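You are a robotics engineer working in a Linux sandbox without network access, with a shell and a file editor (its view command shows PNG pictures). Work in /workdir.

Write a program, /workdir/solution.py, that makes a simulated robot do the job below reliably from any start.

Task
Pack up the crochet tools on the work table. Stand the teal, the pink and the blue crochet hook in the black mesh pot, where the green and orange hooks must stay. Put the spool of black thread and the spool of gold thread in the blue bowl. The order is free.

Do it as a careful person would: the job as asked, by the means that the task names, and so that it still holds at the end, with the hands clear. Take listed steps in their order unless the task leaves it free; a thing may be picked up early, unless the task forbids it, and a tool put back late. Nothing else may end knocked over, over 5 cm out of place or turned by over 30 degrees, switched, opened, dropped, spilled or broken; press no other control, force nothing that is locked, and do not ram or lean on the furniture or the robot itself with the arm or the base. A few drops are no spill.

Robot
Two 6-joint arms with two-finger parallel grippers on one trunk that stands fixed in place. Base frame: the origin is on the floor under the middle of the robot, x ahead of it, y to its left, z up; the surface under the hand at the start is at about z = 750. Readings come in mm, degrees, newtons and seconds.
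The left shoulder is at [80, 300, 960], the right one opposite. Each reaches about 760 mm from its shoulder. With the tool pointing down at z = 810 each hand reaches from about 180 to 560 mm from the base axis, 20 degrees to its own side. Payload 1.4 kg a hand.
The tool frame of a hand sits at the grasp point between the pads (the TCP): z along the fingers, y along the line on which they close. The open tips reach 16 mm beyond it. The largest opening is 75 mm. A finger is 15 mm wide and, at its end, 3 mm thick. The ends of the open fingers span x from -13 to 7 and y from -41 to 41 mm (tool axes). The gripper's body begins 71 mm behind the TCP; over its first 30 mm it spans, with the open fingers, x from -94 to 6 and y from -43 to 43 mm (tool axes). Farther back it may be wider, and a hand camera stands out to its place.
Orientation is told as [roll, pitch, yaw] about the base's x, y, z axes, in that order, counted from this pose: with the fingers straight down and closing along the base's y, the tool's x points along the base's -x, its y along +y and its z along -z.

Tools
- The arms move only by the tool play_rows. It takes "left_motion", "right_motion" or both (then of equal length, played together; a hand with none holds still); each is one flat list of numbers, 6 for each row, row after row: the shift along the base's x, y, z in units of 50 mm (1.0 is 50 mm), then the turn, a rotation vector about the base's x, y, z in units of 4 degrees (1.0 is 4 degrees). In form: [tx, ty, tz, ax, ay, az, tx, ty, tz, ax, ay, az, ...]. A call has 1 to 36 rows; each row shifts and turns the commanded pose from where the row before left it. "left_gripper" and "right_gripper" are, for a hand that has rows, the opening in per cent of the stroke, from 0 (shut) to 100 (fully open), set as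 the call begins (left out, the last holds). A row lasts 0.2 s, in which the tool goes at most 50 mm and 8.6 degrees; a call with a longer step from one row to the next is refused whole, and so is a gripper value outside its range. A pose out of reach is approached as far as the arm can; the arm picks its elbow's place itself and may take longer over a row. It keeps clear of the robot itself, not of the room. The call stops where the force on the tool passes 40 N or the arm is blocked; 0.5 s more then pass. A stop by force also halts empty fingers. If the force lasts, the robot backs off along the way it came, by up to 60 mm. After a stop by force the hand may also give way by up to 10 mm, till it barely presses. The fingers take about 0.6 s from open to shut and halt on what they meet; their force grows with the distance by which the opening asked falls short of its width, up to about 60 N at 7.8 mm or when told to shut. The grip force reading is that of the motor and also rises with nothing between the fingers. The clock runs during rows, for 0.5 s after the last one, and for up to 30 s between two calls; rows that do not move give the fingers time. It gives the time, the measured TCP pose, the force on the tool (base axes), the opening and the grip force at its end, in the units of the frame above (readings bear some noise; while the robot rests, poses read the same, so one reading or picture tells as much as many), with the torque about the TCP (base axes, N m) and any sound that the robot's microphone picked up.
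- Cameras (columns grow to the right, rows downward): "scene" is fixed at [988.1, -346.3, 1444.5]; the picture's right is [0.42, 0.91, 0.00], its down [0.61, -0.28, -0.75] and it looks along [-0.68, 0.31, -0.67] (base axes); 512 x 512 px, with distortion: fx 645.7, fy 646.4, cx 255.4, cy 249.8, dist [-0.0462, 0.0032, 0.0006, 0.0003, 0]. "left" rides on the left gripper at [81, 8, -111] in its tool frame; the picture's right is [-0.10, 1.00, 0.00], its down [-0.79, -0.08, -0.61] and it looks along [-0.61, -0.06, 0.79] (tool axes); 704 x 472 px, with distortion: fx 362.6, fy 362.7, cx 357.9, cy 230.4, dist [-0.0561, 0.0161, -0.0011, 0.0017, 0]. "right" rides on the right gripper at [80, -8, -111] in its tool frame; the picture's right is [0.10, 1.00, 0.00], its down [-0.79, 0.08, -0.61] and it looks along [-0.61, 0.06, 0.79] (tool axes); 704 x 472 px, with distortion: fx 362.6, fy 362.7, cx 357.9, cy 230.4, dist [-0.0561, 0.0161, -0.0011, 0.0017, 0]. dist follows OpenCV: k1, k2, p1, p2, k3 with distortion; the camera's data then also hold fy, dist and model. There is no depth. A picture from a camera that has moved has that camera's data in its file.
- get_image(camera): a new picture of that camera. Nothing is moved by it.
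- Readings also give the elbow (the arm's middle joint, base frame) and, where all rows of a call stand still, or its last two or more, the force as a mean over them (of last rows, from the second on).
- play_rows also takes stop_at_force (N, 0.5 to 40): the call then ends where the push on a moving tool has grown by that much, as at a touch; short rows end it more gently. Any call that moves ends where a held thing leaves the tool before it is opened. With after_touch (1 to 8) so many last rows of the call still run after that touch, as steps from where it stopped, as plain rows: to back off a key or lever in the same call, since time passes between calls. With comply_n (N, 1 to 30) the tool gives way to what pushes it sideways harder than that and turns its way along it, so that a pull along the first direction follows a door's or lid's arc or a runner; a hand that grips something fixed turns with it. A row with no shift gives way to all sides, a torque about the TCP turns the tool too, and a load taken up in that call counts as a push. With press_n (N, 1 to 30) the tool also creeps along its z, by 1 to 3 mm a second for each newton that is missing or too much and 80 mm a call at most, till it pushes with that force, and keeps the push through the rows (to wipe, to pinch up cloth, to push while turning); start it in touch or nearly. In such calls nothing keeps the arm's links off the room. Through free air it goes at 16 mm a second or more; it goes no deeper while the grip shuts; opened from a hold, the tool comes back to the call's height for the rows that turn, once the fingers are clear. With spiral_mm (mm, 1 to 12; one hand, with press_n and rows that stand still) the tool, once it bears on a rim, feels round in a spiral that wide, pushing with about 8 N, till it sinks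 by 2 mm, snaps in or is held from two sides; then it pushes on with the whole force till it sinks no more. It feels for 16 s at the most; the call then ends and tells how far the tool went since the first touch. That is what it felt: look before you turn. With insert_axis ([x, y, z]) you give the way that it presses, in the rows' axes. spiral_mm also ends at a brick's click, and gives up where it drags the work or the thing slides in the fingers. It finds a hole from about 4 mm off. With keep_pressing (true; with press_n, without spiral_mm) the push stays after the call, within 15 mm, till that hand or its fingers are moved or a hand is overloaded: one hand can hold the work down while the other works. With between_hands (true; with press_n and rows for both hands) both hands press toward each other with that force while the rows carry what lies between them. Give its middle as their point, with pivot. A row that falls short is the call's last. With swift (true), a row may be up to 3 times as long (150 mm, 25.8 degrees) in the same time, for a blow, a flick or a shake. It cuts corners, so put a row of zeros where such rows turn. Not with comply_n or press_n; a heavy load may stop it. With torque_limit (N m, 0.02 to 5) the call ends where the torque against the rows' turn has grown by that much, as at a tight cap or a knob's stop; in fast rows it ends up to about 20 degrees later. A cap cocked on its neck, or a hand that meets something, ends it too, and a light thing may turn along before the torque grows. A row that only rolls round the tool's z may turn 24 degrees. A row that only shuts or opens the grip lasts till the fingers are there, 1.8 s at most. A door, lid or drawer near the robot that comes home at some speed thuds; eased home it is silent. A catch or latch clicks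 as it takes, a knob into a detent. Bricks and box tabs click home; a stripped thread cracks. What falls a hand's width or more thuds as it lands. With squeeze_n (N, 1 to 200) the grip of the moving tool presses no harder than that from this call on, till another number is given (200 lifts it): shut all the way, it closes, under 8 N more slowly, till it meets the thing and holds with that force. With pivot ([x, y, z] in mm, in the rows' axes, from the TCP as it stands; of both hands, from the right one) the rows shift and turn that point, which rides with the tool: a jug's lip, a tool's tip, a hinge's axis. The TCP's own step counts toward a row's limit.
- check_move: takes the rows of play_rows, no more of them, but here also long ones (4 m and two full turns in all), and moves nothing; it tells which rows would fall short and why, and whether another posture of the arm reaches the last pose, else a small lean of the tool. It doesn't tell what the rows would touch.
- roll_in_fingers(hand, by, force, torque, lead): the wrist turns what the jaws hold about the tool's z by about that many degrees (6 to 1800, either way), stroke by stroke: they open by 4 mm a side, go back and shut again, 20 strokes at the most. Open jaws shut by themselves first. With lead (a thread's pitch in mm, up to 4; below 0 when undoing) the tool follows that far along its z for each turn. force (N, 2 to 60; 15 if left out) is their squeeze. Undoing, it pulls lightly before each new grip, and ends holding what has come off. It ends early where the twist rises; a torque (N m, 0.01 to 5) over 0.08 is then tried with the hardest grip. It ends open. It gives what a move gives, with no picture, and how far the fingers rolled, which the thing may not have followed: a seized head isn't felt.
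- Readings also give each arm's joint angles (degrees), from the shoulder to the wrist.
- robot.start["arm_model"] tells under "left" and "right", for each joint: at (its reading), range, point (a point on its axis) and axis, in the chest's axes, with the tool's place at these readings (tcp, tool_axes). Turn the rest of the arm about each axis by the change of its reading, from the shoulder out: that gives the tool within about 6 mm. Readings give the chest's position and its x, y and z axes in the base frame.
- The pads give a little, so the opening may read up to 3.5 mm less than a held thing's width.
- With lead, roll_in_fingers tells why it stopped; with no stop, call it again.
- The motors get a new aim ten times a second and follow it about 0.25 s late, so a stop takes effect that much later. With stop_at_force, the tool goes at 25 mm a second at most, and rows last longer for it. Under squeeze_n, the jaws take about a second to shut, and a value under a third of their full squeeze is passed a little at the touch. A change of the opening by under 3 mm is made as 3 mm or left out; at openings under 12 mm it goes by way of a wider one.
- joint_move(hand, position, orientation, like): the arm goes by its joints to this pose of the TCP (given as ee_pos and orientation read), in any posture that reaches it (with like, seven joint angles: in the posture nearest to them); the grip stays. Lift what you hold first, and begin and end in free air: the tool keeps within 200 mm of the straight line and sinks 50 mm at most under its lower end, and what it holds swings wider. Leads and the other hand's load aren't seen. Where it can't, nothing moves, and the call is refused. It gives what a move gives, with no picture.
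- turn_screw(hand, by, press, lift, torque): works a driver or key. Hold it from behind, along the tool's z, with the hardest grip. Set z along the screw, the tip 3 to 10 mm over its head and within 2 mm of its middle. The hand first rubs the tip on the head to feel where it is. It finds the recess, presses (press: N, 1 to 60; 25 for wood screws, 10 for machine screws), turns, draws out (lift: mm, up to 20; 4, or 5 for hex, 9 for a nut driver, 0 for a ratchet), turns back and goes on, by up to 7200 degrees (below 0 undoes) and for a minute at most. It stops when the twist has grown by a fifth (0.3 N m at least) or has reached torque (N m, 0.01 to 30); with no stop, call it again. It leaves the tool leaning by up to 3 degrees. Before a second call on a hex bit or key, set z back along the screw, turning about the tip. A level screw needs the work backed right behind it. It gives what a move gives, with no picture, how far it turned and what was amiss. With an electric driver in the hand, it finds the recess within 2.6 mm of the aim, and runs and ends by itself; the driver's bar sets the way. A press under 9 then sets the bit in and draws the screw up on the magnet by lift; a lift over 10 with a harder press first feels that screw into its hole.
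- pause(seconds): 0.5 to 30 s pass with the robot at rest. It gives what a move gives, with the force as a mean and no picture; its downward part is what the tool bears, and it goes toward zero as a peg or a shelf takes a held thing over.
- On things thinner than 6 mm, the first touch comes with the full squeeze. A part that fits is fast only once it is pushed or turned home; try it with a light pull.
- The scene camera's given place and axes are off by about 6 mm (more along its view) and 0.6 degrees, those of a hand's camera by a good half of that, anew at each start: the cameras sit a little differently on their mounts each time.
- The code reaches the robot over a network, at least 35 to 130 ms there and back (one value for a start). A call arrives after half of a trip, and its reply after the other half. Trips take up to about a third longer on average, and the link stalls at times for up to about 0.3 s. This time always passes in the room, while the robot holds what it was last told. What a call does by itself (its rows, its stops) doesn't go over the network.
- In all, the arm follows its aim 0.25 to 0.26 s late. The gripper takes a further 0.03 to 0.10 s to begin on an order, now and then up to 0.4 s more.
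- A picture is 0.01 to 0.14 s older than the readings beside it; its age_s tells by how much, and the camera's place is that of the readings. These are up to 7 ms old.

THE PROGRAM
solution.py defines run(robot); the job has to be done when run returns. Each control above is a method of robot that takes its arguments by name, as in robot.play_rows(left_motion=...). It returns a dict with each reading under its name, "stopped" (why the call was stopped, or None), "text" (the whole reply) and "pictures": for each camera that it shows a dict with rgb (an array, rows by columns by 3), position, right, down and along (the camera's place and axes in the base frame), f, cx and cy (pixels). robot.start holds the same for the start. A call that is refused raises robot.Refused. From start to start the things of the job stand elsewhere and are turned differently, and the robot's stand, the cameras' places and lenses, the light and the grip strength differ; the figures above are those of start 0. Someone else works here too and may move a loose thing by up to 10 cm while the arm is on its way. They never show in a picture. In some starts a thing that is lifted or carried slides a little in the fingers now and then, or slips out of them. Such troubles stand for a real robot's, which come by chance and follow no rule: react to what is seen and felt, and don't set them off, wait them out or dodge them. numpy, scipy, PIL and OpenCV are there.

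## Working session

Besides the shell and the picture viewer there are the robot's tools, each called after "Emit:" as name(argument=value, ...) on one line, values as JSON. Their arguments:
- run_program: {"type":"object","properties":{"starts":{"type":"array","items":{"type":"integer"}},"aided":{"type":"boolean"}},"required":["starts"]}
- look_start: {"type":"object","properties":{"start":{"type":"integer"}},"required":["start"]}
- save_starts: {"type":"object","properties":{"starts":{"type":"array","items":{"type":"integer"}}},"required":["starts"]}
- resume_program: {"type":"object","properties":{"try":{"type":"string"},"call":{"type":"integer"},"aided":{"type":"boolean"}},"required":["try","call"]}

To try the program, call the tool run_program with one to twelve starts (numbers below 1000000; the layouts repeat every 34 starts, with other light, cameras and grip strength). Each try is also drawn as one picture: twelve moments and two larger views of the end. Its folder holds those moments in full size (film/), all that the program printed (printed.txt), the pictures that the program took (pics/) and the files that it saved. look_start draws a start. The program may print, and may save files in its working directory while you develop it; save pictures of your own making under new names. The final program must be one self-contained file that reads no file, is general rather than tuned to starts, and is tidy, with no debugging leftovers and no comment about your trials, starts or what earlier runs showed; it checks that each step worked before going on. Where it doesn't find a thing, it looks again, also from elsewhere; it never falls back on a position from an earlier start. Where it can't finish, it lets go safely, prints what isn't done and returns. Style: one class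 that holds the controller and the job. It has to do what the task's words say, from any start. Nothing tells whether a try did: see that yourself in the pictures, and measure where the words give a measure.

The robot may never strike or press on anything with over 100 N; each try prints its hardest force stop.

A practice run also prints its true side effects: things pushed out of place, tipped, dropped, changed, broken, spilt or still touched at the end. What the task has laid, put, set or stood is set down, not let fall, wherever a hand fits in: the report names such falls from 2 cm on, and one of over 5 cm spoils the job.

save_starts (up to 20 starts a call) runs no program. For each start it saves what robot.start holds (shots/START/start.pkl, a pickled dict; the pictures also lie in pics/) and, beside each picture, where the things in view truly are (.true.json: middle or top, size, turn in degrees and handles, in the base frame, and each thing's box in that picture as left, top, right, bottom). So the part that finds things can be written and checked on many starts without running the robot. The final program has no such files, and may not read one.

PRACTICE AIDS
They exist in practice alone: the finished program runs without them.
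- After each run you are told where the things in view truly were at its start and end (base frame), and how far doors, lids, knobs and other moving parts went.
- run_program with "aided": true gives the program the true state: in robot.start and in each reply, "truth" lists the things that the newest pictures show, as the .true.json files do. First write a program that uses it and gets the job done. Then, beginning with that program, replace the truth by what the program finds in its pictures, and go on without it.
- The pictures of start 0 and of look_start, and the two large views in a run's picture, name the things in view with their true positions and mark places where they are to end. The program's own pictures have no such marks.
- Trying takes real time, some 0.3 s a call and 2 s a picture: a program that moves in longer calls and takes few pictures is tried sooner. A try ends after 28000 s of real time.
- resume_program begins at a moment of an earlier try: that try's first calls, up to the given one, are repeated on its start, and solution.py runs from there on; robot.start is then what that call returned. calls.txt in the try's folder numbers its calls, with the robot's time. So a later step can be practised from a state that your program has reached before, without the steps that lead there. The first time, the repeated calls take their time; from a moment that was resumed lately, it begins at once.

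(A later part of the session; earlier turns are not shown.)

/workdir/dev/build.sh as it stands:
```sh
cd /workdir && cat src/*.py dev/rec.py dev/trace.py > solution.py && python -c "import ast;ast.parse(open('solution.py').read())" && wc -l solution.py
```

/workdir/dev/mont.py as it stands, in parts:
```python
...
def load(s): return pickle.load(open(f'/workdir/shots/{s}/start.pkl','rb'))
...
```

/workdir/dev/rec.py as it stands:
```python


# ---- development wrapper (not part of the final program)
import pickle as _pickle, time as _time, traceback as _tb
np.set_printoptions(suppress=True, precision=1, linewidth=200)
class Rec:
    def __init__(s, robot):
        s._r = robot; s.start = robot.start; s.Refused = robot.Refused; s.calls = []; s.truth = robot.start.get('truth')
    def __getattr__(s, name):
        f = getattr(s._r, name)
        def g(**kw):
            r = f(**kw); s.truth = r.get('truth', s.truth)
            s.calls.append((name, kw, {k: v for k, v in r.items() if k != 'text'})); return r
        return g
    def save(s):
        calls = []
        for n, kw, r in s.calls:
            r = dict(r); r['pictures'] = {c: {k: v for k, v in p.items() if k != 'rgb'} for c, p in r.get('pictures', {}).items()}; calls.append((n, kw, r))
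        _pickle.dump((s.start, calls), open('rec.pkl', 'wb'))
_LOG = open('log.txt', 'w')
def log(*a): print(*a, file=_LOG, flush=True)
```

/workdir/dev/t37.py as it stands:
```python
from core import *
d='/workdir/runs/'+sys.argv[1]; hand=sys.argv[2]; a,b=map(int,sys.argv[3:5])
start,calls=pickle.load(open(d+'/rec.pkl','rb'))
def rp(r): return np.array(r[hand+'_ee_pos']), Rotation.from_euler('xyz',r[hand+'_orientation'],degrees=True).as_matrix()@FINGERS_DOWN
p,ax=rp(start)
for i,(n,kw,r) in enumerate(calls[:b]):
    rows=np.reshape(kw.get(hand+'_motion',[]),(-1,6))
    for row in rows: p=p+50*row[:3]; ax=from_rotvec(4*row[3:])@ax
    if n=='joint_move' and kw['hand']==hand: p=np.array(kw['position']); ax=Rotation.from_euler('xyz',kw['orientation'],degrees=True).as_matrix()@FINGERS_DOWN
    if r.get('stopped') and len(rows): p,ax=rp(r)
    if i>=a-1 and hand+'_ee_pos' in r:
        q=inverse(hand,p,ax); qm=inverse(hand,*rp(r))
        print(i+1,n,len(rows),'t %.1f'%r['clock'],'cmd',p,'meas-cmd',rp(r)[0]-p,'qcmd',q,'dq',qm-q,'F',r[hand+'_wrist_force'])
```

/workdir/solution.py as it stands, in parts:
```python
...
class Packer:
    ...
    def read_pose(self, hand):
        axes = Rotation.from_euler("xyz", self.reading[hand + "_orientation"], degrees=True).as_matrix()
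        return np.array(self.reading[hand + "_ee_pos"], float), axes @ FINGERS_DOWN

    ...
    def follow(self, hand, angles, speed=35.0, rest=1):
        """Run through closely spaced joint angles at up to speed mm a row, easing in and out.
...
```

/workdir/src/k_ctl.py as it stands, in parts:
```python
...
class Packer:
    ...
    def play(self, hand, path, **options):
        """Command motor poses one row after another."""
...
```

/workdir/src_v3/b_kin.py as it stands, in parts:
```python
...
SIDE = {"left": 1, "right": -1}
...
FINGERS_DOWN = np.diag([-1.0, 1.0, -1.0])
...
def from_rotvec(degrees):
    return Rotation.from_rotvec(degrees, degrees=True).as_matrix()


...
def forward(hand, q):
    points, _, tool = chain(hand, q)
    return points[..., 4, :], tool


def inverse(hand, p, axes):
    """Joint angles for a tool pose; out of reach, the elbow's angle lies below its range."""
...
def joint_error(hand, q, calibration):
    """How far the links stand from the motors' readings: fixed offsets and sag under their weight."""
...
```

```bash
cd /workdir/dev && cat > t39.py <<'E'
from core import *
A=np.load('fr.npy'); np.set_printoptions(precision=2)
# rest, play(6), dq(6), mom(6), qm(6), z
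q3=A[:,21]; dq=A[:,7:13]
for a,b in ((25,34),(34,38),(38,42),(42,48),(48,55),(55,65),(65,80),(80,100),(100,180)):
    out=f'q3 {a}-{b}: '
    for rest in (0,1,2):
        for s in (1,-1):
            m=(q3>=a)&(q3<b)&(np.minimum(A[:,0],2)==rest)&(A[:,3]*s>1.5)&(A[:,-1]>785)
            out+=f' | r{rest}{"+" if s>0 else "-"} n{m.sum():3d} '+(f'{np.median(dq[m,2]):5.2f}±{dq[m,2].std():.2f}' if m.any() else ' '*10)
    print(out)
E
python t39.py; python t37.py 035_start59 left 1 60 | awk '{print}' | cut -c1-190 | tail -22
```

```text
q3 25-34:  | r0+ n  0            | r0- n  8 -0.15±0.76 | r1+ n  0            | r1- n 11  0.08±0.94 | r2+ n  0            | r2- n 11 -0.23±0.64
q3 34-38:  | r0+ n  0            | r0- n  3 -0.09±0.22 | r1+ n  1 -0.41±0.00 | r1- n 14  0.43±0.52 | r2+ n  0            | r2- n  4  0.10±0.37
q3 38-42:  | r0+ n  0            | r0- n  2 -0.76±0.02 | r1+ n  2 -0.30±0.16 | r1- n 15 -0.20±1.08 | r2+ n  0            | r2- n  5 -0.51±0.61
q3 42-48:  | r0+ n  3 -0.72±0.14 | r0- n  6 -0.05±0.81 | r1+ n 16 -0.70±0.87 | r1- n 36  0.36±0.72 | r2+ n  0            | r2- n 29  0.09±0.78
q3 48-55:  | r0+ n  6 -0.32±0.35 | r0- n 12  0.11±0.44 | r1+ n 38 -0.61±0.63 | r1- n 51  0.24±0.51 | r2+ n  3 -0.24±0.69 | r2- n 47 -0.03±0.48
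q3 55-65:  | r0+ n 12 -0.46±0.34 | r0- n  9 -0.14±0.35 | r1+ n 81 -0.47±0.52 | r1- n 36  0.07±0.64 | r2+ n 68 -0.24±0.47 | r2- n114  0.12±0.50
q3 65-80:  | r0+ n 10 -0.41±0.33 | r0- n  9  0.07±0.25 | r1+ n113 -0.38±0.39 | r1- n 41  0.24±0.39 | r2+ n120 -0.31±0.38 | r2- n132  0.29±0.42
q3 80-100:  | r0+ n  4 -0.12±0.13 | r0- n  3  0.18±0.27 | r1+ n 94 -0.46±0.29 | r1- n 26  0.22±0.26 | r2+ n294 -0.41±0.33 | r2- n121  0.35±0.27
q3 100-180:  | r0+ n  2 -0.35±0.11 | r0- n  0            | r1+ n 89 -0.39±0.26 | r1- n 10  0.28±0.20 | r2+ n 33 -0.21±0.26 | r2- n  0           
33 play_rows 0 t 52.5 cmd [330.4 340.9 984.5] meas-cmd [ 2.3  0.3 -1.1] qcmd [-7.8  5.4 97.3 72.6 89.2 -7.8] dq [ 0.1  0.6 -0.4 -0.1  0.2  0.3] F [2.3, 0.3, 0.4]
34 play_rows 5 t 84.1 cmd [329.9 340.5 986. ] meas-cmd [-0.4 -0.6  0.7] qcmd [-8.7  7.9 94.4 75.7 88.4 -5.4] dq [ 0.3 -0.2  0.1  0.   0.2 -0.2] F [-3.4, -1.4, -2.3]
35 play_rows 0 t 85.8 cmd [329.9 340.5 986. ] meas-cmd [-0.4 -0.5  0.8] qcmd [-8.7  7.9 94.4 75.7 88.4 -5.4] dq [ 0.3 -0.2  0.1  0.   0.2 -0.2] F [-2.7, -1.7, -2.1]
36 play_rows 0 t 92.3 cmd [329.9 340.5 986. ] meas-cmd [-0.2 -0.3  0.9] qcmd [-8.7  7.9 94.4 75.7 88.4 -5.4] dq [ 0.2 -0.3  0.1 -0.   0.2 -0.2] F [-2.8, -0.9, -1.4]
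37 play_rows 0 t 97.2 cmd [329.9 340.5 986. ] meas-cmd [-0.  -0.2  1. ] qcmd [-8.7  7.9 94.4 75.7 88.4 -5.4] dq [ 0.2 -0.2 -0.  -0.   0.2 -0.2] F [-1.7, -0.5, -1.1]
38 play_rows 0 t 98.4 cmd [329.9 340.5 986. ] meas-cmd [-0.  -0.2  1. ] qcmd [-8.7  7.9 94.4 75.7 88.4 -5.4] dq [ 0.2 -0.2 -0.  -0.   0.2 -0.2] F [-2.7, -0.7, -0.3]
40 play_rows 0 t 103.6 cmd [329.9 340.5 986. ] meas-cmd [ 0.1 -0.1  1.1] qcmd [-8.7  7.9 94.4 75.7 88.4 -5.4] dq [ 0.2 -0.2 -0.1  0.   0.2 -0.2] F [-2.5, -0.8, -0.7]
41 play_rows 0 t 105.2 cmd [329.9 340.5 986. ] meas-cmd [0.3 0.1 1.3] qcmd [-8.7  7.9 94.4 75.7 88.4 -5.4] dq [ 0.1 -0.2 -0.2  0.1  0.2 -0.2] F [-2.0, -0.4, -1.7]
42 play_rows 0 t 107.0 cmd [329.9 340.5 986. ] meas-cmd [0.3 0.1 1.4] qcmd [-8.7  7.9 94.4 75.7 88.4 -5.4] dq [ 0.1 -0.2 -0.2  0.1  0.2 -0.2] F [-2.7, -1.0, -0.8]
43 play_rows 0 t 108.6 cmd [329.9 340.5 986. ] meas-cmd [0.3 0.1 1.4] qcmd [-8.7  7.9 94.4 75.7 88.4 -5.4] dq [ 0.1 -0.2 -0.2  0.1  0.2 -0.2] F [-3.2, -0.4, -1.0]
45 play_rows 0 t 110.3 cmd [329.9 340.5 986. ] meas-cmd [0.4 0.1 1.4] qcmd [-8.7  7.9 94.4 75.7 88.4 -5.4] dq [ 0.1 -0.1 -0.2  0.1  0.2 -0.2] F [-2.5, -0.8, -1.7]
46 play_rows 0 t 114.2 cmd [329.9 340.5 986. ] meas-cmd [0.4 0.2 1.4] qcmd [-8.7  7.9 94.4 75.7 88.4 -5.4] dq [ 0.1 -0.1 -0.2  0.1  0.2 -0.2] F [-1.2, -0.1, -0.5]
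47 play_rows 0 t 117.0 cmd [329.9 340.5 986. ] meas-cmd [0.5 0.2 1.5] qcmd [-8.7  7.9 94.4 75.7 88.4 -5.4] dq [ 0.1 -0.2 -0.2  0.   0.2 -0.2] F [-1.8, -0.8, -0.9]
48 play_rows 0 t 121.2 cmd [329.9 340.5 986. ] meas-cmd [0.6 0.3 1.5] qcmd [-8.7  7.9 94.4 75.7 88.4 -5.4] dq [ 0.1 -0.2 -0.2  0.   0.2 -0.2] F [-2.7, -0.7, -1.4]
51 play_rows 0 t 123.7 cmd [329.9 340.5 986. ] meas-cmd [0.6 0.3 1.5] qcmd [-8.7  7.9 94.4 75.7 88.4 -5.4] dq [ 0.1 -0.2 -0.2  0.   0.2 -0.2] F [-1.7, -0.4, -1.2]
52 play_rows 0 t 125.5 cmd [329.9 340.5 986. ] meas-cmd [0.6 0.3 1.5] qcmd [-8.7  7.9 94.4 75.7 88.4 -5.4] dq [ 0.1 -0.2 -0.2  0.   0.2 -0.2] F [-1.4, -0.6, -0.2]
53 play_rows 0 t 127.1 cmd [329.9 340.5 986. ] meas-cmd [0.6 0.3 1.5] qcmd [-8.7  7.9 94.4 75.7 88.4 -5.4] dq [ 0.1 -0.2 -0.2  0.   0.2 -0.2] F [-1.8, -0.9, -1.3]
54 play_rows 0 t 128.9 cmd [329.9 340.5 986. ] meas-cmd [0.7 0.3 1.6] qcmd [-8.7  7.9 94.4 75.7 88.4 -5.4] dq [ 0.1 -0.1 -0.2  0.1  0.2 -0.2] F [-2.3, -0.8, -0.9]
55 play_rows 0 t 131.3 cmd [329.9 340.5 986. ] meas-cmd [0.7 0.3 1.6] qcmd [-8.7  7.9 94.4 75.7 88.4 -5.4] dq [ 0.1 -0.1 -0.2  0.1  0.2 -0.2] F [-1.5, -0.3, -0.3]
57 play_rows 0 t 133.3 cmd [329.9 340.5 986. ] meas-cmd [0.7 0.3 1.6] qcmd [-8.7  7.9 94.4 75.7 88.4 -5.4] dq [ 0.1 -0.1 -0.2  0.1  0.2 -0.2] F [-0.4, -0.4, -0.2]
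58 play_rows 0 t 136.9 cmd [329.9 340.5 986. ] meas-cmd [0.8 0.4 1.6] qcmd [-8.7  7.9 94.4 75.7 88.4 -5.4] dq [ 0.1 -0.1 -0.3  0.1  0.2 -0.2] F [-1.7, 0.7, 0.2]
59 play_rows 0 t 138.5 cmd [329.9 340.5 986. ] meas-cmd [0.8 0.4 1.6] qcmd [-8.7  7.9 94.4 75.7 88.4 -5.4] dq [ 0.1 -0.1 -0.3  0.1  0.2 -0.2] F [-0.9, -0.7, -0.2]
```

```bash
cd /workdir/dev && cat > t40.py <<'E'
from core import *
seqs=[]
for d in sorted(glob.glob('/workdir/runs/03[1235]_*')):
    start,calls=pickle.load(open(d+'/rec.pkl','rb'))
    for hand in SIDE:
        def rp(r): return np.array(r[hand+'_ee_pos']), Rotation.from_euler('xyz',r[hand+'_orientation'],degrees=True).as_matrix()@FINGERS_DOWN
        p,ax=rp(start); q=inverse(hand,p,ax); ok=True; qm=q; clock=0
        for i,(n,kw,r) in enumerate(calls):
            rows=np.reshape(kw.get(hand+'_motion',[]),(-1,6)); path=[q]
            for row in rows:
                p=p+50*row[:3]; ax=from_rotvec(4*row[3:])@ax
                q=inverse(hand,p,ax); path.append(q)
            if n=='joint_move' and kw['hand']==hand:
                p=np.array(kw['position']); ax=Rotation.from_euler('xyz',kw['orientation'],degrees=True).as_matrix()@FINGERS_DOWN; ok=True; q=inverse(hand,p,ax)
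            if r.get('stopped') and len(rows): p,ax=rp(r); ok=False
            if hand+'_ee_pos' not in r: continue
            new=inverse(hand,*rp(r))
            if len(rows) and ok and not r.get('stopped'):
                seqs.append(dict(run=os.path.basename(d),call=i+1,hand=hand,path=np.array(path),q0=qm,q1=new,z=rp(r)[0][2],dt=r['clock']-clock,F=r[hand+'_wrist_force']))
            qm=new; clock=r['clock']
pickle.dump(seqs,open('seqs.pkl','wb')); print(len(seqs))
E
python t40.py && cat > t41.py <<'E'
from core import *
np.set_printoptions(precision=3)
S=[s for s in pickle.load(open('seqs.pkl','rb')) if s['z']>790 and s['path'][:,2].min()>28]
N=16
def pad(s):
    P=s['path']; q0=s['q0']
    if len(P)>N+1: P=P[-N-1:]; q0=P[0]
    return np.vstack([np.repeat(P[:1],N+1-len(P),0),P]),q0,N+1-len(P)
P,Q0,skip=map(np.array,zip(*map(pad,S))); Q1=np.array([s['q1'] for s in S])
cal=np.zeros(22); cal[9:13]=1
M=np.array([joint_error(s['hand'],p,cal) for s,p in zip(S,P)])
far=Q1[:,2]<48; short=np.array([len(s['path'])<=9 for s in S])
def sim(j,x):
    f0,f1,b0,b1,soft,rate=x
    q=Q0[:,j].copy()
    for k in range(1,N+4):
        kk=min(k,N); m=np.abs(M[:,kk,j]) if 1<=j<=4 else 0*q
        F=f0+f1*m; 
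        for sub in (0.5,1):
            t=(P[:,kk-1,j]+(P[:,kk,j]-P[:,kk-1,j])*sub if k<=N else P[:,N,j])+b0+b1*M[:,kk,j]
            e=t-q
            over=np.sign(e)*(np.logaddexp(0,(np.abs(e)-F)/abs(soft))*abs(soft)-np.logaddexp(0,(-np.abs(e)-F)/abs(soft))*abs(soft))
            q=np.where(k>skip,q+np.clip(rate,0,1)*over,q)
    return q
for j in range(6):
    r=least_squares(lambda x:sim(j,x)-Q1[:,j],[.3,.03,0,0,.1,.6],loss='soft_l1',f_scale=.15)
    e=sim(j,r.x)-Q1[:,j]; raw=P[:,-1,j]-Q1[:,j]
    print('q',j+1,r.x,'raw',raw.std().round(2),'res',e.std().round(2),'mad',np.median(np.abs(e)).round(2),'far',raw[far].std().round(2),e[far].std().round(2),'short',raw[short].std().round(2),e[short].std().round(2),'far&short',raw[far&short].std().round(2),e[far&short].std().round(2))
E
python t41.py
```

```text
3636
q 1 [0.359 7.498 0.016 0.    0.064 1.095] raw 0.22 res 0.13 mad 0.07 far 0.17 0.09 short 0.21 0.1 far&short 0.18 0.07
q 2 [0.653 0.055 0.002 0.014 0.191 1.328] raw 0.73 res 0.24 mad 0.14 far 0.86 0.35 short 0.65 0.22 far&short 0.68 0.3
q 3 [ 0.515 -0.005  0.203 -0.044  0.096  0.441] raw 0.56 res 0.45 mad 0.25 far 0.82 0.75 short 0.53 0.43 far&short 0.76 0.66
q 4 [0.613 0.197 0.005 0.162 0.186 1.003] raw 0.51 res 0.4 mad 0.21 far 0.61 0.53 short 0.54 0.41 far&short 0.62 0.47
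q 5 [0.579 0.57  0.014 0.263 0.121 1.054] raw 0.35 res 0.15 mad 0.09 far 0.31 0.17 short 0.35 0.15 far&short 0.32 0.17
q 6 [ 0.618 -4.015  0.014  0.     0.127  1.011] raw 0.33 res 0.19 mad 0.1 far 0.27 0.12 short 0.3 0.17 far&short 0.25 0.12
```

```bash
cd /workdir/dev && cat >> t41.py <<'E'
X=[least_squares(lambda x:sim(j,x)-Q1[:,j],[.3,.03,0,0,.1,.6],loss='soft_l1',f_scale=.15).x for j in range(6)]
Q=np.column_stack([sim(j,X[j]) for j in range(6)])
e=np.array([forward(s['hand'],q)[0]-forward(s['hand'],s['q1'])[0] for s,q in zip(S,Q)])
raw=np.array([forward(s['hand'],s['path'][-1])[0]-forward(s['hand'],s['q1'])[0] for s in S])
for name,m in (('all',far|~far),('far',far),('short',short),('far&short',far&short)): print(name,m.sum(),raw[m].std(0),e[m].std(0))
E
python t41.py | tail -4; cd ../runs; for r in 035_start42 035_start59 035_start39 035_start40; do echo $r; grep -n -m1 -A26 "approach black" $r/log.txt | grep -E "glide|settle|travel|range_spool" | sed 's/ rot.*//; s/glide right [^ ]* [^ ]*/glide/; s/glide left [^ ]* [^ ]*/glide/' | cut -c1-130; done
```

```text
all 3129 [2.016 1.86  5.971] [1.004 0.963 1.781]
far 314 [1.717 1.94  8.306] [1.173 0.996 3.221]
short 1531 [1.516 1.567 5.572] [0.9   0.851 1.855]
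far&short 200 [1.563 1.851 6.769] [1.12  0.974 3.392]
035_start42
21-  [37] travel right -> at[744.4,-32.,841.4] err[-3.2,-1.4,-4.8]
22-  [39] settle right 3.00 2 -> at[750.4,-29.2,847.1] err[2.8,1.4,0.9]
32-  [42] glide at[741.4,-31.1,808.2] err[-4.1,-1.8,-15.1]
33-  [43] glide at[748.5,-26.7,828.1] err[3.2,1.2,16.7]
34-  [44] glide at[747.7,-25.,805.6] err[2.7,1.4,6.1]
36-  range_spool [754.6,-24.,778.] -> <middle=[759.2,-22.7,776.] score=0.67>
37-  [46] glide at[748.,-26.,791.8] err[-3.6,-1.2,-7.7]
40- [49] glide at[752.6,-30.1,855.1] err[4.6,0.4,13.3]
41- [50] travel right -> at[334.3,-340.1,1006.5] err[4.3,-0.1,21.6]
035_start59
22-  [37] travel right -> at[737.7,-35.3,850.5] err[0.5,-0.6,4.6]
23-  [38] settle right 3.00 2 -> at[737.3,-34.7,845.3] err[0.1,0.,-0.6]
33-  [41] glide at[736.8,-34.,823.2] err[0.3,0.1,3.2]
34-  [42] glide at[736.1,-32.7,808.1] err[0.1,-0.1,0.1]
35-  [43] glide at[735.6,-30.9,796.8] err[0.1,0.3,0.7]
37-  range_spool [742.8,-28.5,778.] -> <middle=[742.3,-29.,776.8] score=0.55>
38-  [45] glide at[738.8,-29.8,795.9] err[1.,0.5,-0.1]
40-  [47] glide at[734.6,-31.2,857.3] err[-0.9,-0.1,-8.8]
44- [48] travel right -> at[534.1,-59.9,867.1] err[-0.3,-0.7,-5.6]
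035_start39
21-  [37] travel left -> at[749.1,87.2,858.3] err[2.1,-1.1,9.7]
22-  [39] settle left 3.00 2 -> at[746.3,88.4,843.4] err[-0.7,0.1,-5.3]
32-  [42] glide at[747.5,87.8,827.2] err[0.5,-0.6,4.6]
33-  [43] glide at[746.9,90.3,810.7] err[-0.8,0.5,-0.]
34-  [44] glide at[748.8,91.4,799.4] err[0.5,0.2,0.5]
36-  range_spool [757.,87.9,778.] -> <middle=[759.3,86.1,775.9] score=0.73>
37-  [46] glide at[750.4,90.1,799.] err[0.5,0.9,-0.6]
39-  [48] glide at[747.2,92.2,857.4] err[-1.1,1.,-11.4]
43- [49] travel left -> at[559.7,-137.4,876.7] err[0.6,-0.6,0.2]
035_start40
22-  [37] travel left -> at[738.4,34.3,857.3] err[0.7,-0.2,7.]
23-  [38] settle left 3.00 2 -> at[737.7,33.1,848.6] err[0.1,-1.4,-1.8]
33-  [41] glide at[736.8,34.5,823.5] err[-0.7,0.,-0.8]
34-  [42] glide at[736.4,35.5,808.3] err[-1.1,1.,-4.]
35-  [43] glide at[738.7,33.9,805.6] err[1.3,-0.5,5.3]
37-  range_spool [741.9,32.7,778.] -> <middle=[742.4,34.4,775.9] score=0.69>
38-  [45] glide at[740.4,34.7,799.6] err[0.1,-0.4,-0.7]
40-  [47] glide at[736.4,35.4,859.2] err[-1.1,0.9,-11.2]
44- [48] travel left -> at[573.8,-121.,864.2] err[-0.6,0.5,-10.8]
```

```bash
cd /workdir/dev && cat exp2.sh; cat > e9.py <<'E'
def run(robot):
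    np.set_printoptions(suppress=True, precision=2, linewidth=200)
    m = Packer(robot); h='right'
    q=np.array([5.,55,38,10,96,12])
    m.follow(h, np.linspace(m.goal[h], np.array([5.,20,80,50,96,12]), 20)); m.follow(h, np.linspace(m.goal[h], q, 20))
    out=open('log.txt','w')
    def go(q, rows=1, tag=''):
        a=inverse(h,*m.command[h])
        m.play(h, [forward(h,a+(q-a)*min((k+1)/2,1)) for k in range(rows+1)])
        r=inverse(h,*m.read_pose(h))
        print(tag,'t %.1f'%m.reading['clock'],'cmd',q[1:4],'act',r[1:4],'dq',(r-q)[1:4],'dp',m.read_pose(h)[0]-m.command[h][0],file=out,flush=True)
    go(q,tag='start'); go(q,6,'rest'); go(q,6,'rest')
    rad=np.array([0,-.5,1,-.5,0,0])
    for s in (-1,-1,-1,-1,0,0,1,1,1,1,1,1,0,0,-4,0,0,4,0,0):
        q=q+s*rad; go(q,tag=f'rad{s:+}')
    for s in (1,1,1,1,1,1,0,-1,-1,-1,-1,-1,-1,-1,-1,0,6,0,-6,0):
        q=q+s*np.array([0,.35,0,0,0,0]); go(q,tag=f'q2{s:+}')
E
cat ../src/*.py e9.py > ../solution.py
```

```text
cd /workdir; cat src/*.py dev/rec.py dev/$1 dev/trace.py > solution.py
```

Emit:
run_program(starts=[42])

```text
start 42: the program ran to its end; ended at 51 s after 45 calls; force stops 0; side effects: none; picture: runs/036_start42/film.png
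truly, at the start (base frame, mm): crochet hook middle [548.0, 158.0, 752.0], turned 94.0 degrees; hook pot middle [620.0, -220.0, 799.0], turned 0.0 degrees; crochet hook middle [473.0, 63.0, 752.0], turned 99.0 degrees; crochet hook middle [521.0, 164.0, 753.0], turned 78.0 degrees; thread spool middle [753.0, -25.0, 778.0], turned -86.0 degrees; sorting bowl middle [525.0, -97.0, 773.0], turned -97.0 degrees; thread spool middle [633.0, 113.0, 778.0], turned -14.0 degrees; crochet hook middle [611.0, -210.0, 817.0], turned 95.0 degrees; crochet hook middle [627.0, -209.0, 817.0], turned 96.0 degrees; fringed eye patch middle [696.0, 279.0, 752.0], its own corners [[581.0, 226.0, 752.0], [778.0, 174.0, 752.0], [815.0, 316.0, 752.0], [623.0, 391.0, 752.0]], 100% lying open; yarn end middle [692.0, -212.0, 751.0]; wool needle middle [565.0, 40.0, 751.0], turned 158.0 degrees; banded yarn skein middle [662.0, -95.0, 774.0]; part-used yarn skein middle [736.0, -128.0, 769.0]; yarn skein middle [653.0, 9.0, 770.0]; yarn tangle middle [760.0, -62.0, 762.0]
truly, at the end (base frame, mm): crochet hook middle [548.0, 158.0, 752.0], turned 94.0 degrees; hook pot middle [620.0, -220.0, 799.0], turned 0.0 degrees; crochet hook middle [473.0, 63.0, 752.0], turned 99.0 degrees; crochet hook middle [521.0, 164.0, 753.0], turned 78.0 degrees; thread spool middle [753.0, -25.0, 778.0], turned -86.0 degrees; sorting bowl middle [525.0, -97.0, 773.0], turned -97.0 degrees; thread spool middle [633.0, 113.0, 778.0], turned -14.0 degrees; crochet hook middle [627.0, -209.0, 817.0], turned 96.0 degrees; crochet hook middle [611.0, -210.0, 817.0], turned 95.0 degrees; part-used yarn skein middle [736.0, -128.0, 769.0]; thread end middle [824.0, -41.0, 835.0]; yarn end middle [692.0,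 -212.0, 751.0]; pincushion middle [816.0, -47.0, 816.0], turned -140.0 degrees; stem glass middle [816.0, -47.0, 795.0], turned 0.0 degrees; banded yarn skein middle [662.0, -95.0, 774.0]; yarn tangle middle [760.0, -62.0, 762.0]
```

```bash
cd /workdir && cat runs/036_start42/log.txt
```

```text
start t 6.4 cmd [55. 38. 10.] act [54.21 39.08  9.5 ] dq [-0.79  1.08 -0.5 ] dp [-1.6   0.8   2.58]
rest t 8.4 cmd [55. 38. 10.] act [54.09 39.08  9.45] dq [-0.91  1.08 -0.55] dp [-1.7   0.5   4.18]
rest t 10.4 cmd [55. 38. 10.] act [54.1  39.04  9.48] dq [-0.9   1.04 -0.52] dp [-1.7   0.5   4.28]
rad-1 t 11.4 cmd [55.5 37.  10.5] act [54.54 37.75  9.88] dq [-0.96  0.75 -0.62] dp [-1.39  0.52  7.82]
rad-1 t 12.4 cmd [56. 36. 11.] act [54.69 37.45 10.03] dq [-1.31  1.45 -0.97] dp [-1.94  0.14  7.66]
rad-1 t 13.4 cmd [56.5 35.  11.5] act [55.32 36.36 10.5 ] dq [-1.18  1.36 -1.  ] dp [-1.56  0.47  6.93]
rad-1 t 14.4 cmd [57. 34. 12.] act [56.06 34.98 11.27] dq [-0.94  0.98 -0.73] dp [-1.25  0.6   6.1 ]
rad+0 t 15.4 cmd [57. 34. 12.] act [56.09 34.92 11.32] dq [-0.91  0.92 -0.68] dp [-1.25  0.6   6.2 ]
rad+0 t 16.4 cmd [57. 34. 12.] act [56.06 34.96 11.28] dq [-0.94  0.96 -0.72] dp [-1.25  0.6   6.3 ]
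rad+1 t 17.7 cmd [56.5 35.  11.5] act [56.54 34.54 11.45] dq [ 0.04 -0.46 -0.05] dp [0.44 0.67 3.53]
rad+1 t 18.7 cmd [56. 36. 11.] act [57.09 35.34 11.41] dq [ 1.09 -0.66  0.41] dp [ 1.66  0.84 -9.34]
rad+1 t 19.7 cmd [55.5 37.  10.5] act [56.6  36.71 10.94] dq [ 1.1  -0.29  0.44] dp [  1.31   0.52 -12.48]
rad+1 t 20.7 cmd [55. 38. 10.] act [56.33 37.25 10.75] dq [ 1.33 -0.75  0.75] dp [  1.6    0.5  -12.82]
rad+1 t 21.6 cmd [54.5 39.   9.5] act [55.57 38.71 10.07] dq [ 1.07 -0.29  0.57] dp [  1.02   0.98 -12.73]
rad+1 t 22.8 cmd [54. 40.  9.] act [54.82 39.89  9.64] dq [ 0.82 -0.11  0.64] dp [  0.38   0.26 -11.34]
rad+0 t 23.7 cmd [54. 40.  9.] act [54.78 40.06  9.52] dq [0.78 0.06 0.52] dp [  0.28   0.76 -11.84]
rad+0 t 24.7 cmd [54. 40.  9.] act [54.78 40.06  9.52] dq [0.78 0.06 0.52] dp [  0.28   0.76 -11.84]
rad-4 t 25.7 cmd [56. 36. 11.] act [54.56 37.14  9.85] dq [-1.44  1.14 -1.15] dp [-1.74  0.74 12.46]
rad+0 t 26.7 cmd [56. 36. 11.] act [54.53 37.15  9.87] dq [-1.47  1.15 -1.13] dp [-1.84  0.74 12.66]
rad+0 t 27.7 cmd [56. 36. 11.] act [54.57 37.1   9.88] dq [-1.43  1.1  -1.12] dp [-1.74  0.74 12.56]
rad+4 t 28.7 cmd [54. 40.  9.] act [55.28 39.5   9.85] dq [ 1.28 -0.5   0.85] dp [  1.08   0.96 -14.54]
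rad+0 t 29.7 cmd [54. 40.  9.] act [55.28 39.5   9.85] dq [ 1.28 -0.5   0.85] dp [  1.08   0.96 -14.54]
rad+0 t 30.7 cmd [54. 40.  9.] act [55.23 39.59  9.81] dq [ 1.23 -0.41  0.81] dp [  0.98   0.96 -14.54]
q2+1 t 31.7 cmd [54.35 40.    9.  ] act [55.2  39.84  9.3 ] dq [ 0.85 -0.16  0.3 ] dp [  0.98   0.61 -10.04]
q2+1 t 32.8 cmd [54.7 40.   9. ] act [55.24 40.46  8.72] dq [ 0.54  0.46 -0.28] dp [ 0.69  1.66 -9.14]
q2+1 t 33.8 cmd [55.05 40.    9.  ] act [55.35 40.88  8.19] dq [ 0.3   0.88 -0.81] dp [ 0.84  0.31 -7.64]
q2+1 t 34.8 cmd [55.4 40.   9. ] act [55.06 40.31  9.11] dq [-0.34  0.31  0.11] dp [-1.09  0.46  1.17]
q2+1 t 35.8 cmd [55.75 40.    9.  ] act [55.12 40.56  8.87] dq [-0.63  0.56 -0.13] dp [-1.3  -0.68  3.48]
q2+1 t 36.8 cmd [56.1 40.   9. ] act [55.15 40.39  8.81] dq [-0.95  0.39 -0.19] dp [-1.48  0.08  8.9 ]
q2+0 t 37.8 cmd [56.1 40.   9. ] act [55.18 40.43  8.76] dq [-0.92  0.43 -0.24] dp [-1.38 -0.02  8.4 ]
q2-1 t 38.8 cmd [55.75 40.    9.  ] act [55.32 39.82  9.12] dq [-0.43 -0.18  0.12] dp [-0.6  -0.48  6.18]
q2-1 t 39.8 cmd [55.4 40.   9. ] act [55.66 39.25  9.16] dq [ 0.26 -0.75  0.16] dp [0.91 0.46 2.47]
q2-1 t 40.8 cmd [55.05 40.    9.  ] act [55.6  39.89  8.98] dq [ 0.55 -0.11 -0.02] dp [ 1.04 -0.49 -5.64]
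q2-1 t 41.8 cmd [54.7 40.   9. ] act [55.62 39.68  9.12] dq [ 0.92 -0.32  0.12] dp [ 1.49  0.86 -8.84]
q2-1 t 42.8 cmd [54.35 40.    9.  ] act [55.35 40.19  8.85] dq [ 1.    0.19 -0.15] dp [  1.58   0.91 -13.04]
q2-1 t 43.8 cmd [54. 40.  9.] act [55.02 39.6   9.47] dq [ 1.02 -0.4   0.47] dp [  1.28   0.56 -10.74]
q2-1 t 44.8 cmd [53.65 40.    9.  ] act [54.97 39.32  9.4 ] dq [ 1.32 -0.68  0.4 ] dp [  2.22   0.82 -11.73]
q2-1 t 45.7 cmd [53.3 40.   9. ] act [54.8  39.24  9.51] dq [ 1.5  -0.76  0.51] dp [  2.48   0.98 -13.72]
q2+0 t 46.7 cmd [53.3 40.   9. ] act [54.76 39.38  9.4 ] dq [ 1.46 -0.62  0.4 ] dp [  2.48   0.88 -14.02]
q2+6 t 47.7 cmd [55.4 40.   9. ] act [54.65 40.23  8.85] dq [-0.75  0.23 -0.15] dp [-1.19  0.46  7.77]
q2+0 t 48.7 cmd [55.4 40.   9. ] act [54.64 40.22  8.72] dq [-0.76  0.22 -0.28] dp [-0.99  0.66  8.37]
q2-6 t 49.7 cmd [53.3 40.   9. ] act [54.23 40.73  8.79] dq [ 0.93  0.73 -0.21] dp [  1.28   0.58 -16.42]
q2+0 t 50.7 cmd [53.3 40.   9. ] act [54.22 40.78  8.76] dq [ 0.92  0.78 -0.24] dp [  1.28   0.48 -16.52]
```

```bash
cd /workdir && sh dev/build.sh && grep -n -E "black|!!!" runs/035_start80/log.txt | cut -c1-220 | head -30; grep -n -A24 "grasp black" runs/035_start80/log.txt | cut -c1-200 | head -40; cat dev/lay.py | head -20
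```

```text
1908 solution.py
8: identify black -> <ends=[778.2,-21.4,750.,778.2,-21.4,806.] score=0.59>
15:[35] take_spool black
16: plan_spool_pick left black -> None
17: plan_spool_pick right black -> <right p[768.2,-26.7,800.1] hd41 pit74 yt-38 c29.6 opening=46.00>
18: plan_spool_drop right black [53.2,0.,30.8,0.8,0.,11.2] True -> <right p[585.3,-54.3,816.3] hd25 pit69 yt0 c0.4 ends=[594.1,-50.2,755.6,594.5,-50.,811.6]>
19: [35] approach black <right p[768.2,-26.7,800.1] hd41 pit74 yt-38 c29.8 opening=46.00>
24:  aim_at_spool black [778.2,-21.4,750.,778.2,-21.4,806.] -> <ends=[780.2,-22.4,751.3,780.2,-22.4,807.3] score=0.06>
25:!!! [40] approach: the black spool is not seen where it was
35: identify black -> <ends=[778.5,-21.8,750.,778.5,-21.8,806.] score=0.58>
42:[75] take_spool black
43: plan_spool_pick left black -> None
44: plan_spool_pick right black -> <right p[768.5,-27.2,800.1] hd41 pit74 yt-38 c29.9 opening=46.00>
45: plan_spool_drop right black [53.2,0.,30.8,0.8,0.,11.2] True -> <right p[585.1,-54.3,816.3] hd25 pit69 yt0 c0.4 ends=[593.9,-50.2,755.6,594.3,-50.,811.6]>
46: [75] approach black <right p[768.5,-27.2,800.1] hd41 pit74 yt-38 c30.1 opening=46.00>
51:  aim_at_spool black [778.5,-21.8,750.,778.5,-21.8,806.] -> <ends=[775.7,-20.2,749.7,775.7,-20.2,805.7] score=0.51>
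55:  plan_spool_pick right black -> <right p[766.2,-27.7,796.6] hd41 pit74 yt-38 c28.0 opening=46.00>
56: approach black <right p[768.5,-27.2,800.1] hd41 pit74 yt-38 c30.1 opening=46.00> -> <right p[766.2,-27.7,796.6] hd41 pit74 yt-38 c28.0 opening=46.00>
57: [79] grasp black <right p[766.2,-27.7,796.6] hd41 pit74 yt-38 c28.0 opening=46.00>
66:!!! [86] check_grip: the black spool is not between the fingers
78: identify black -> <ends=[784.2,42.5,762.7,778.2,-13.,767.6] score=0.48>
182:!!! [174] approach: the teal hook is not seen where it was
192: identify black -> <ends=[787.4,42.4,761.5,778.,-12.5,767.1] score=0.50>
331:[281] take_spool black
332: plan_spool_pick left black -> None
333: plan_spool_pick right black -> None
334:take_spool black -> False
452: identify black -> <ends=[787.7,42.1,761.6,777.4,-12.7,767.] score=0.49>
459:[374] take_spool black
460: plan_spool_pick left black -> None
461: plan_spool_pick right black -> None
57: [79] grasp black <right p[766.2,-27.7,796.6] hd41 pit74 yt-38 c28.0 opening=46.00>
58-  [80] set_opening right 46.00 -> at[756.5,-18.3,846.3] err[0.1,0.1,1.3] rot0.1 w46.1 g0 F[-7.2,-2.9,2.3]
59-  [81] glide right [754.1,-19.,815.5] -> at[754.6,-19.3,811.4] err[0.5,-0.3,-4.] rot0.5 w46.1 g0 F[-6.9,-1.7,2.9]
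60-  [82] glide right [760.2,-23.4,806.1] -> at[761.3,-22.8,810.2] err[1.2,0.6,4.2] rot0.5 w46.1 g0 F[-10.3,-2.7,2.7]
61-  [83] glide right [766.2,-27.7,796.6] -> at[765.3,-26.,796.4] err[-0.9,1.6,-0.1] rot0.2 w46.1 g0 F[-9.7,-3.2,2.1]
62-  [84] photo #32 right
63-  range_spool [775.7,-20.2,778.] -> <middle=[771.1,-30.1,773.1] score=0.24>
64-  [85] glide right [767.2,-25.4,796.4] -> at[768.,-25.8,797.3] err[0.8,-0.4,1.] rot0.2 w46.1 g0 F[5.2,1.8,0.]
65-  [86] set_opening right 0 7 -> at[767.,-26.4,793.2] err[-0.2,-1.,-3.1] rot0.6 w0.0 g33 F[-0.5,-0.9,1.]
66-!!! [86] check_grip: the black spool is not between the fingers
67-[86] recover 
68- [88] set_opening right 46.00 -> at[767.6,-26.4,794.6] err[0.5,-1.,-1.7] rot0.5 w46.3 g0 F[1.7,-0.4,0.4]
69- [90] glide right [756.5,-18.4,846.1] -> at[754.1,-19.6,835.1] err[-2.4,-1.2,-10.9] rot1.3 w46.3 g0 F[4.2,0.7,-2.]
70- [91] travel right -> at[330.8,-339.3,985.4] err[0.9,0.7,0.4] rot0.2 w46.3 g0 F[3.1,-1.,1.1]
71-[92] survey 
72-[124] take_stock 
73- fit_rim bowl [580.5,-59.,796.] [1.,0.,0.,1.,0.,0.] -> <centre=[581.9,-56.8,796.] score=0.71>
74- find_vessel bowl -> <centre=[581.9,-56.8,796.] score=0.71>
75- fit_rim pot [664.5,-213.5,848.] [1.,0.,0.,1.,0.,0.] -> <centre=[665.3,-213.4,848.] score=0.77>
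76- find_vessel pot -> <centre=[665.3,-213.4,848.] score=0.77>
77- identify gold -> <ends=[730.3,98.1,750.,730.3,98.1,806.] score=0.63>
78- identify black -> <ends=[784.2,42.5,762.7,778.2,-13.,767.6] score=0.48>
79- identify teal -> <ends=[563.,54.8,752.,561.9,203.8,752.] score=0.93 share=1.00>
80- identify pink -> <ends=[447.2,92.,752.2,475.,-54.4,752.2] score=0.96 share=1.00>
81- identify blue -> <ends=[522.,173.,753.,523.3,24.,753.] score=0.91 share=1.00>
import json,pickle,numpy as np
def things(s):
    T={}
    for c in ['scene','right','left']:
        for t in json.load(open(f'/workdir/shots/{s}/pics/000_{c}.true.json'))['things']:
            k=(t['name'],tuple(t['centre']))
            T.setdefault(k,t)
    return list(T.values())
if __name__=='__main__':
  for s in range(40):
    st=pickle.load(open(f'/workdir/shots/{s}/start.pkl','rb'))
    T=things(s)
    print('==',s,'cam',st['pictures']['scene']['position'],round(st['pictures']['scene']['f']),'L',st['left_ee_pos'],'R',st['right_ee_pos'],st['chest position'])
    for n in ['crochet hook','thread spool','hook pot','sorting bowl']:
        print('   ',n,[(tuple(int(v) for v in t['centre']),int(t['size'][1]),int(t['yaw']),t['tilt']) for t in T if t['name']==n])
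```

```bash
cd /workdir && cat src/e_room.py && cat dev/t33.py && ls runs/035_start80/film | head -20
```

```text
# ---------------------------------------------------------------- shapes and distances

# Balls (x, y, z, radius) that fill a finger, measured from its pad, and the rest of the left hand.
CAMERA_RADIUS = 14.5
FINGER_BALLS = np.array([(x, r, z, r) for z, first, last, count, r in [
    (14.5, -4, 5.5, 3, 1.5), (9, -14, 5, 4, 2.2), (1, -21, 4, 4, 3.2), (-9, -29, 2.5, 5, 4.7),
    (-21, -42, 0.5, 5, 6.7), (-35, -62, -2, 5, 9), (-52, -82, -5, 5, 12)] for x in np.linspace(first, last, count)])
HAND_BALLS = np.array([(x, y, -80, 20) for x in (-76, -44, -12) for y in (-32, 0, 32)]
                      + [(-44, 0, -115, 32), (-44, 0, -145, 34), (86, 8, -124, CAMERA_RADIUS)]
                      + [(x, 0, -124, 10) for x in (0, 20, 40, 60)], float)
LINK_BALLS = [(0, 0.5, 45), (0, 1, 50), (1, 0.25, 42), (1, 0.5, 42), (1, 0.75, 42), (1, 1, 42), (2, 1, 50)]
PAD = np.array([(7, 16), (-5, 16), (-13, 11), (-30, -12), (7, -12)], float)

# Radius and height of the middle of each vessel's wall.
BOWL_WALL = np.array([(0, 2), (26, 2), (38, 12), (47, 27), (53, 44)], float)
POT_WALL = np.array([(0, 2.5), (38.5, 2.5), (38.5, 96.5)])
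FIELD_STEP = 4.0


def is_hook(name):
    return name in HOOK_RADIUS


def combinations(*options):
    """Every combination of the options, one array for each."""
    return [np.asarray(values, float)[index.ravel()] for values, index in zip(options, np.indices([len(o) for o in options]))]


def frame(first, second):
    """Right-handed axes: along the first direction, then toward the second."""
    first, second = np.broadcast_arrays(unit(first), second)
    third = unit(np.cross(first, second))
    return np.stack([first, np.cross(third, first), third], -1)


def carry(p, axes, points):
    """Points of the tool frame in the base frame."""
    return p[..., None, :] + points @ np.swapaxes(axes, -1, -2)


def way_in(axes):
    """The steepest direction between the open pads, pointing up."""
    return unit(UP - axes[..., 2:, 1] * axes[..., :, 1])


def robot_balls(hand, joints, tool, opening):
    gap = np.multiply.outer(np.broadcast_to(opening, joints.shape[:-2]) / 2, [0, 1, 0])[..., None, :]
    parts = [carry(joints[..., 4, :], tool, (FINGER_BALLS[:, :3] + gap) * [1, s, 1]) for s in (1, -1)]
    parts.append(carry(joints[..., 4, :], tool, HAND_BALLS[:, :3] * [1, SIDE[hand], 1]))
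    parts += [(1 - t) * joints[..., i:i + 1, :] + t * joints[..., i + 1:i + 2, :] for i, t, _ in LINK_BALLS]
    radii = np.concatenate([FINGER_BALLS[:, 3], FINGER_BALLS[:, 3], HAND_BALLS[:, 3], [r for _, _, r in LINK_BALLS]])
    return np.concatenate(parts, -2), radii


def thing_balls(name, ends):
    radius, count = (HOOK_RADIUS[name] + 0.5, 20) if is_hook(name) else (SPOOL_RADIUS + 1, 5)
    inset = 0 if is_hook(name) else 0.16
    t = np.linspace(inset, 1 - inset, count)[:, None]
    return (1 - t) * ends[..., :1, :] + t * ends[..., 1:, :], np.full(count, radius)


def segment_distance(points, a, b):
    t = np.clip((points - a) @ (b - a) / ((b - a) @ (b - a)), 0, 1)
    return np.linalg.norm(points - a - t[..., None] * (b - a), axis=-1)


def from_axis(points, centre):
    return np.linalg.norm((points - centre)[..., :2], axis=-1)


def wall_distance(points, centre, wall):
    section = np.stack([from_axis(points, centre), points[..., 2] - TABLE], -1)
    return np.min([segment_distance(section, a, b) for a, b in zip(wall, wall[1:])], 0)


def thing_distance(points, name, ends):
    if is_hook(name):
        return segment_distance(points, *ends) - HOOK_RADIUS[name] - 0.5
    axis, offset = unit(ends[1] - ends[0]), points - ends.mean(0)
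    along = offset @ axis
    beyond = np.stack([np.abs(along) - SPOOL_LENGTH / 2, np.linalg.norm(np.cross(offset, axis), axis=-1) - SPOOL_RADIUS])
    return np.linalg.norm(np.maximum(beyond, 0), axis=0) + np.minimum(beyond.max(0), 0)


def distance_field(heights):
    """Distance to the clutter for every cell of the ground grid, at every FIELD_STEP above the table."""
    levels = np.arange(0, 200, FIELD_STEP, dtype=np.float32)
    field = np.full(heights.shape + levels.shape, 200.0 ** 2, np.float32)
    for top in np.unique(heights[heights > 0]):
        apart = GROUND_STEP * cv2.distanceTransform((heights < top).astype(np.uint8), cv2.DIST_L2, cv2.DIST_MASK_PRECISE)
        np.minimum(field, apart[..., None] ** 2 + np.maximum(levels - np.float32(top), 0) ** 2, out=field)
    return np.sqrt(field)


def on_grid(values, points):
    """A ground map's or the distance field's values at points."""
    index = (points - GROUND[0, 0]) / [GROUND_STEP, GROUND_STEP, FIELD_STEP]
    return ndimage.map_coordinates(values, np.moveaxis(index, -1, 0)[:values.ndim], order=1, mode="nearest")


def behind_clutter(view, heights, distance):
    """1 where a view's line of sight meets the clutter within a distance."""
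    rows, columns = view.hidden.shape
    pixels = np.stack(np.meshgrid(np.arange(2, columns, 4), np.arange(2, rows, 4)), -1)
    points = view.place + rays(view, pixels)[:, None] * np.arange(10, max(distance, 11), 4.0)[:, None]
    tops = on_grid(heights, points)
    met = ((tops > 8) & (points[..., 2] < TABLE + tops)).any(1).reshape(pixels.shape[:2])
    return cv2.resize(met.astype(np.uint8), (columns, rows))


def pad_overlap(ends):
    """How long a stretch of a thing's axis, given in the tool frame, lies well inside the pads."""
    inward = unit(np.roll(PAD, -1, 0) - PAD) @ [[0, 1], [-1, 0]]
    first, last = (ends[..., k, ::2] @ inward.T - (PAD * inward).sum(1) for k in (0, 1))
    inside = sum(ramp((first + t * (last - first)).min(-1), 0, 5) for t in np.linspace(0.02, 0.98, 25)) / 25
    return inside * np.linalg.norm(ends[..., 1, :] - ends[..., 0, :], axis=-1)


def hook_grips(name, stub, side, lean, depth):
    """A hook's ends in the tool frame, the short one first, and the direction across it toward the fingertips.

    The long end points to the camera's side (1) or away from it (-1), and the fingers lean toward it.
    """
    cosine, sine = np.cos(np.radians(lean)), np.sin(np.radians(lean))
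    along, down = np.stack([side * cosine, 0 * sine, sine], -1), np.stack([-side * sine, 0 * sine, cosine], -1)
    corners = np.insert(PAD[:3], 1, 0, axis=1)
    reach = down @ corners.T
    weights = np.exp((reach - reach.max(-1, keepdims=True)) / 2)
    tip = weights @ corners / weights.sum(-1, keepdims=True)
    pinch = tip + down * (reach.max(-1) - (tip * down).sum(-1) - HOOK_RADIUS[name] - depth)[..., None]
    return pinch[..., None, :] + np.stack([-stub, HOOK_LENGTH - stub], -1)[..., None] * along[..., None, :], down


from core import *
RUNS='032_start12 032_start31 031_start20 031_start7 031_start8 031_start25 031_start15 024_start27 025_start30 019_start31 019_start12 023_start5 023_start17 025_start4 022_start19 024_start29'.split()
for d in RUNS:
    m,views=run_views(d,[15]); m.field=distance_field(m.heights)
    for name in SPOOLS:
        if name not in m.things: print(d,name,'missing'); continue
        P=[p for hand in SIDE if (p:=m.plan_spool_pick(hand,name))]
        if not P: print(d,name,m.things[name].mean(0),'no plan'); continue
        p=min(P,key=lambda p:p.cost); hand=p.hand
        dr=m.plan_spool_drop(hand,name,p.grip,True); q=m.solve(hand,p.p,p.axes); top=p.grip[1]; z=p.axes[:,2]
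        fw=unit(z*[1,1,0])@p.axes
        print(d,name,hand,m.things[name].mean(0),'pit %.0f yt %.0f op %.0f'%(np.degrees(np.arccos(-z[2])),np.degrees(np.arcsin(p.axes[2,1])),p.opening),p.p,'top',top[::2],'c %.1f'%p.cost,'ov %.1f %.1f'%(pad_overlap(p.grip),pad_overlap(p.grip+5*fw)),'q3 %.0f margin %.0f'%(q[2],joint_margin(q)),'room %.1f'%m.clearance(hand,q,p.opening,skip=[name]),dr and 'drop %.1f'%dr.cost)
00_0s.png
01_34s.png
02_96s.png
03_149s.png
04_226s.png
05_338s.png
06_451s.png
07_579s.png
08_698s.png
09_785s.png
10_863s.png
11_955s.png
```

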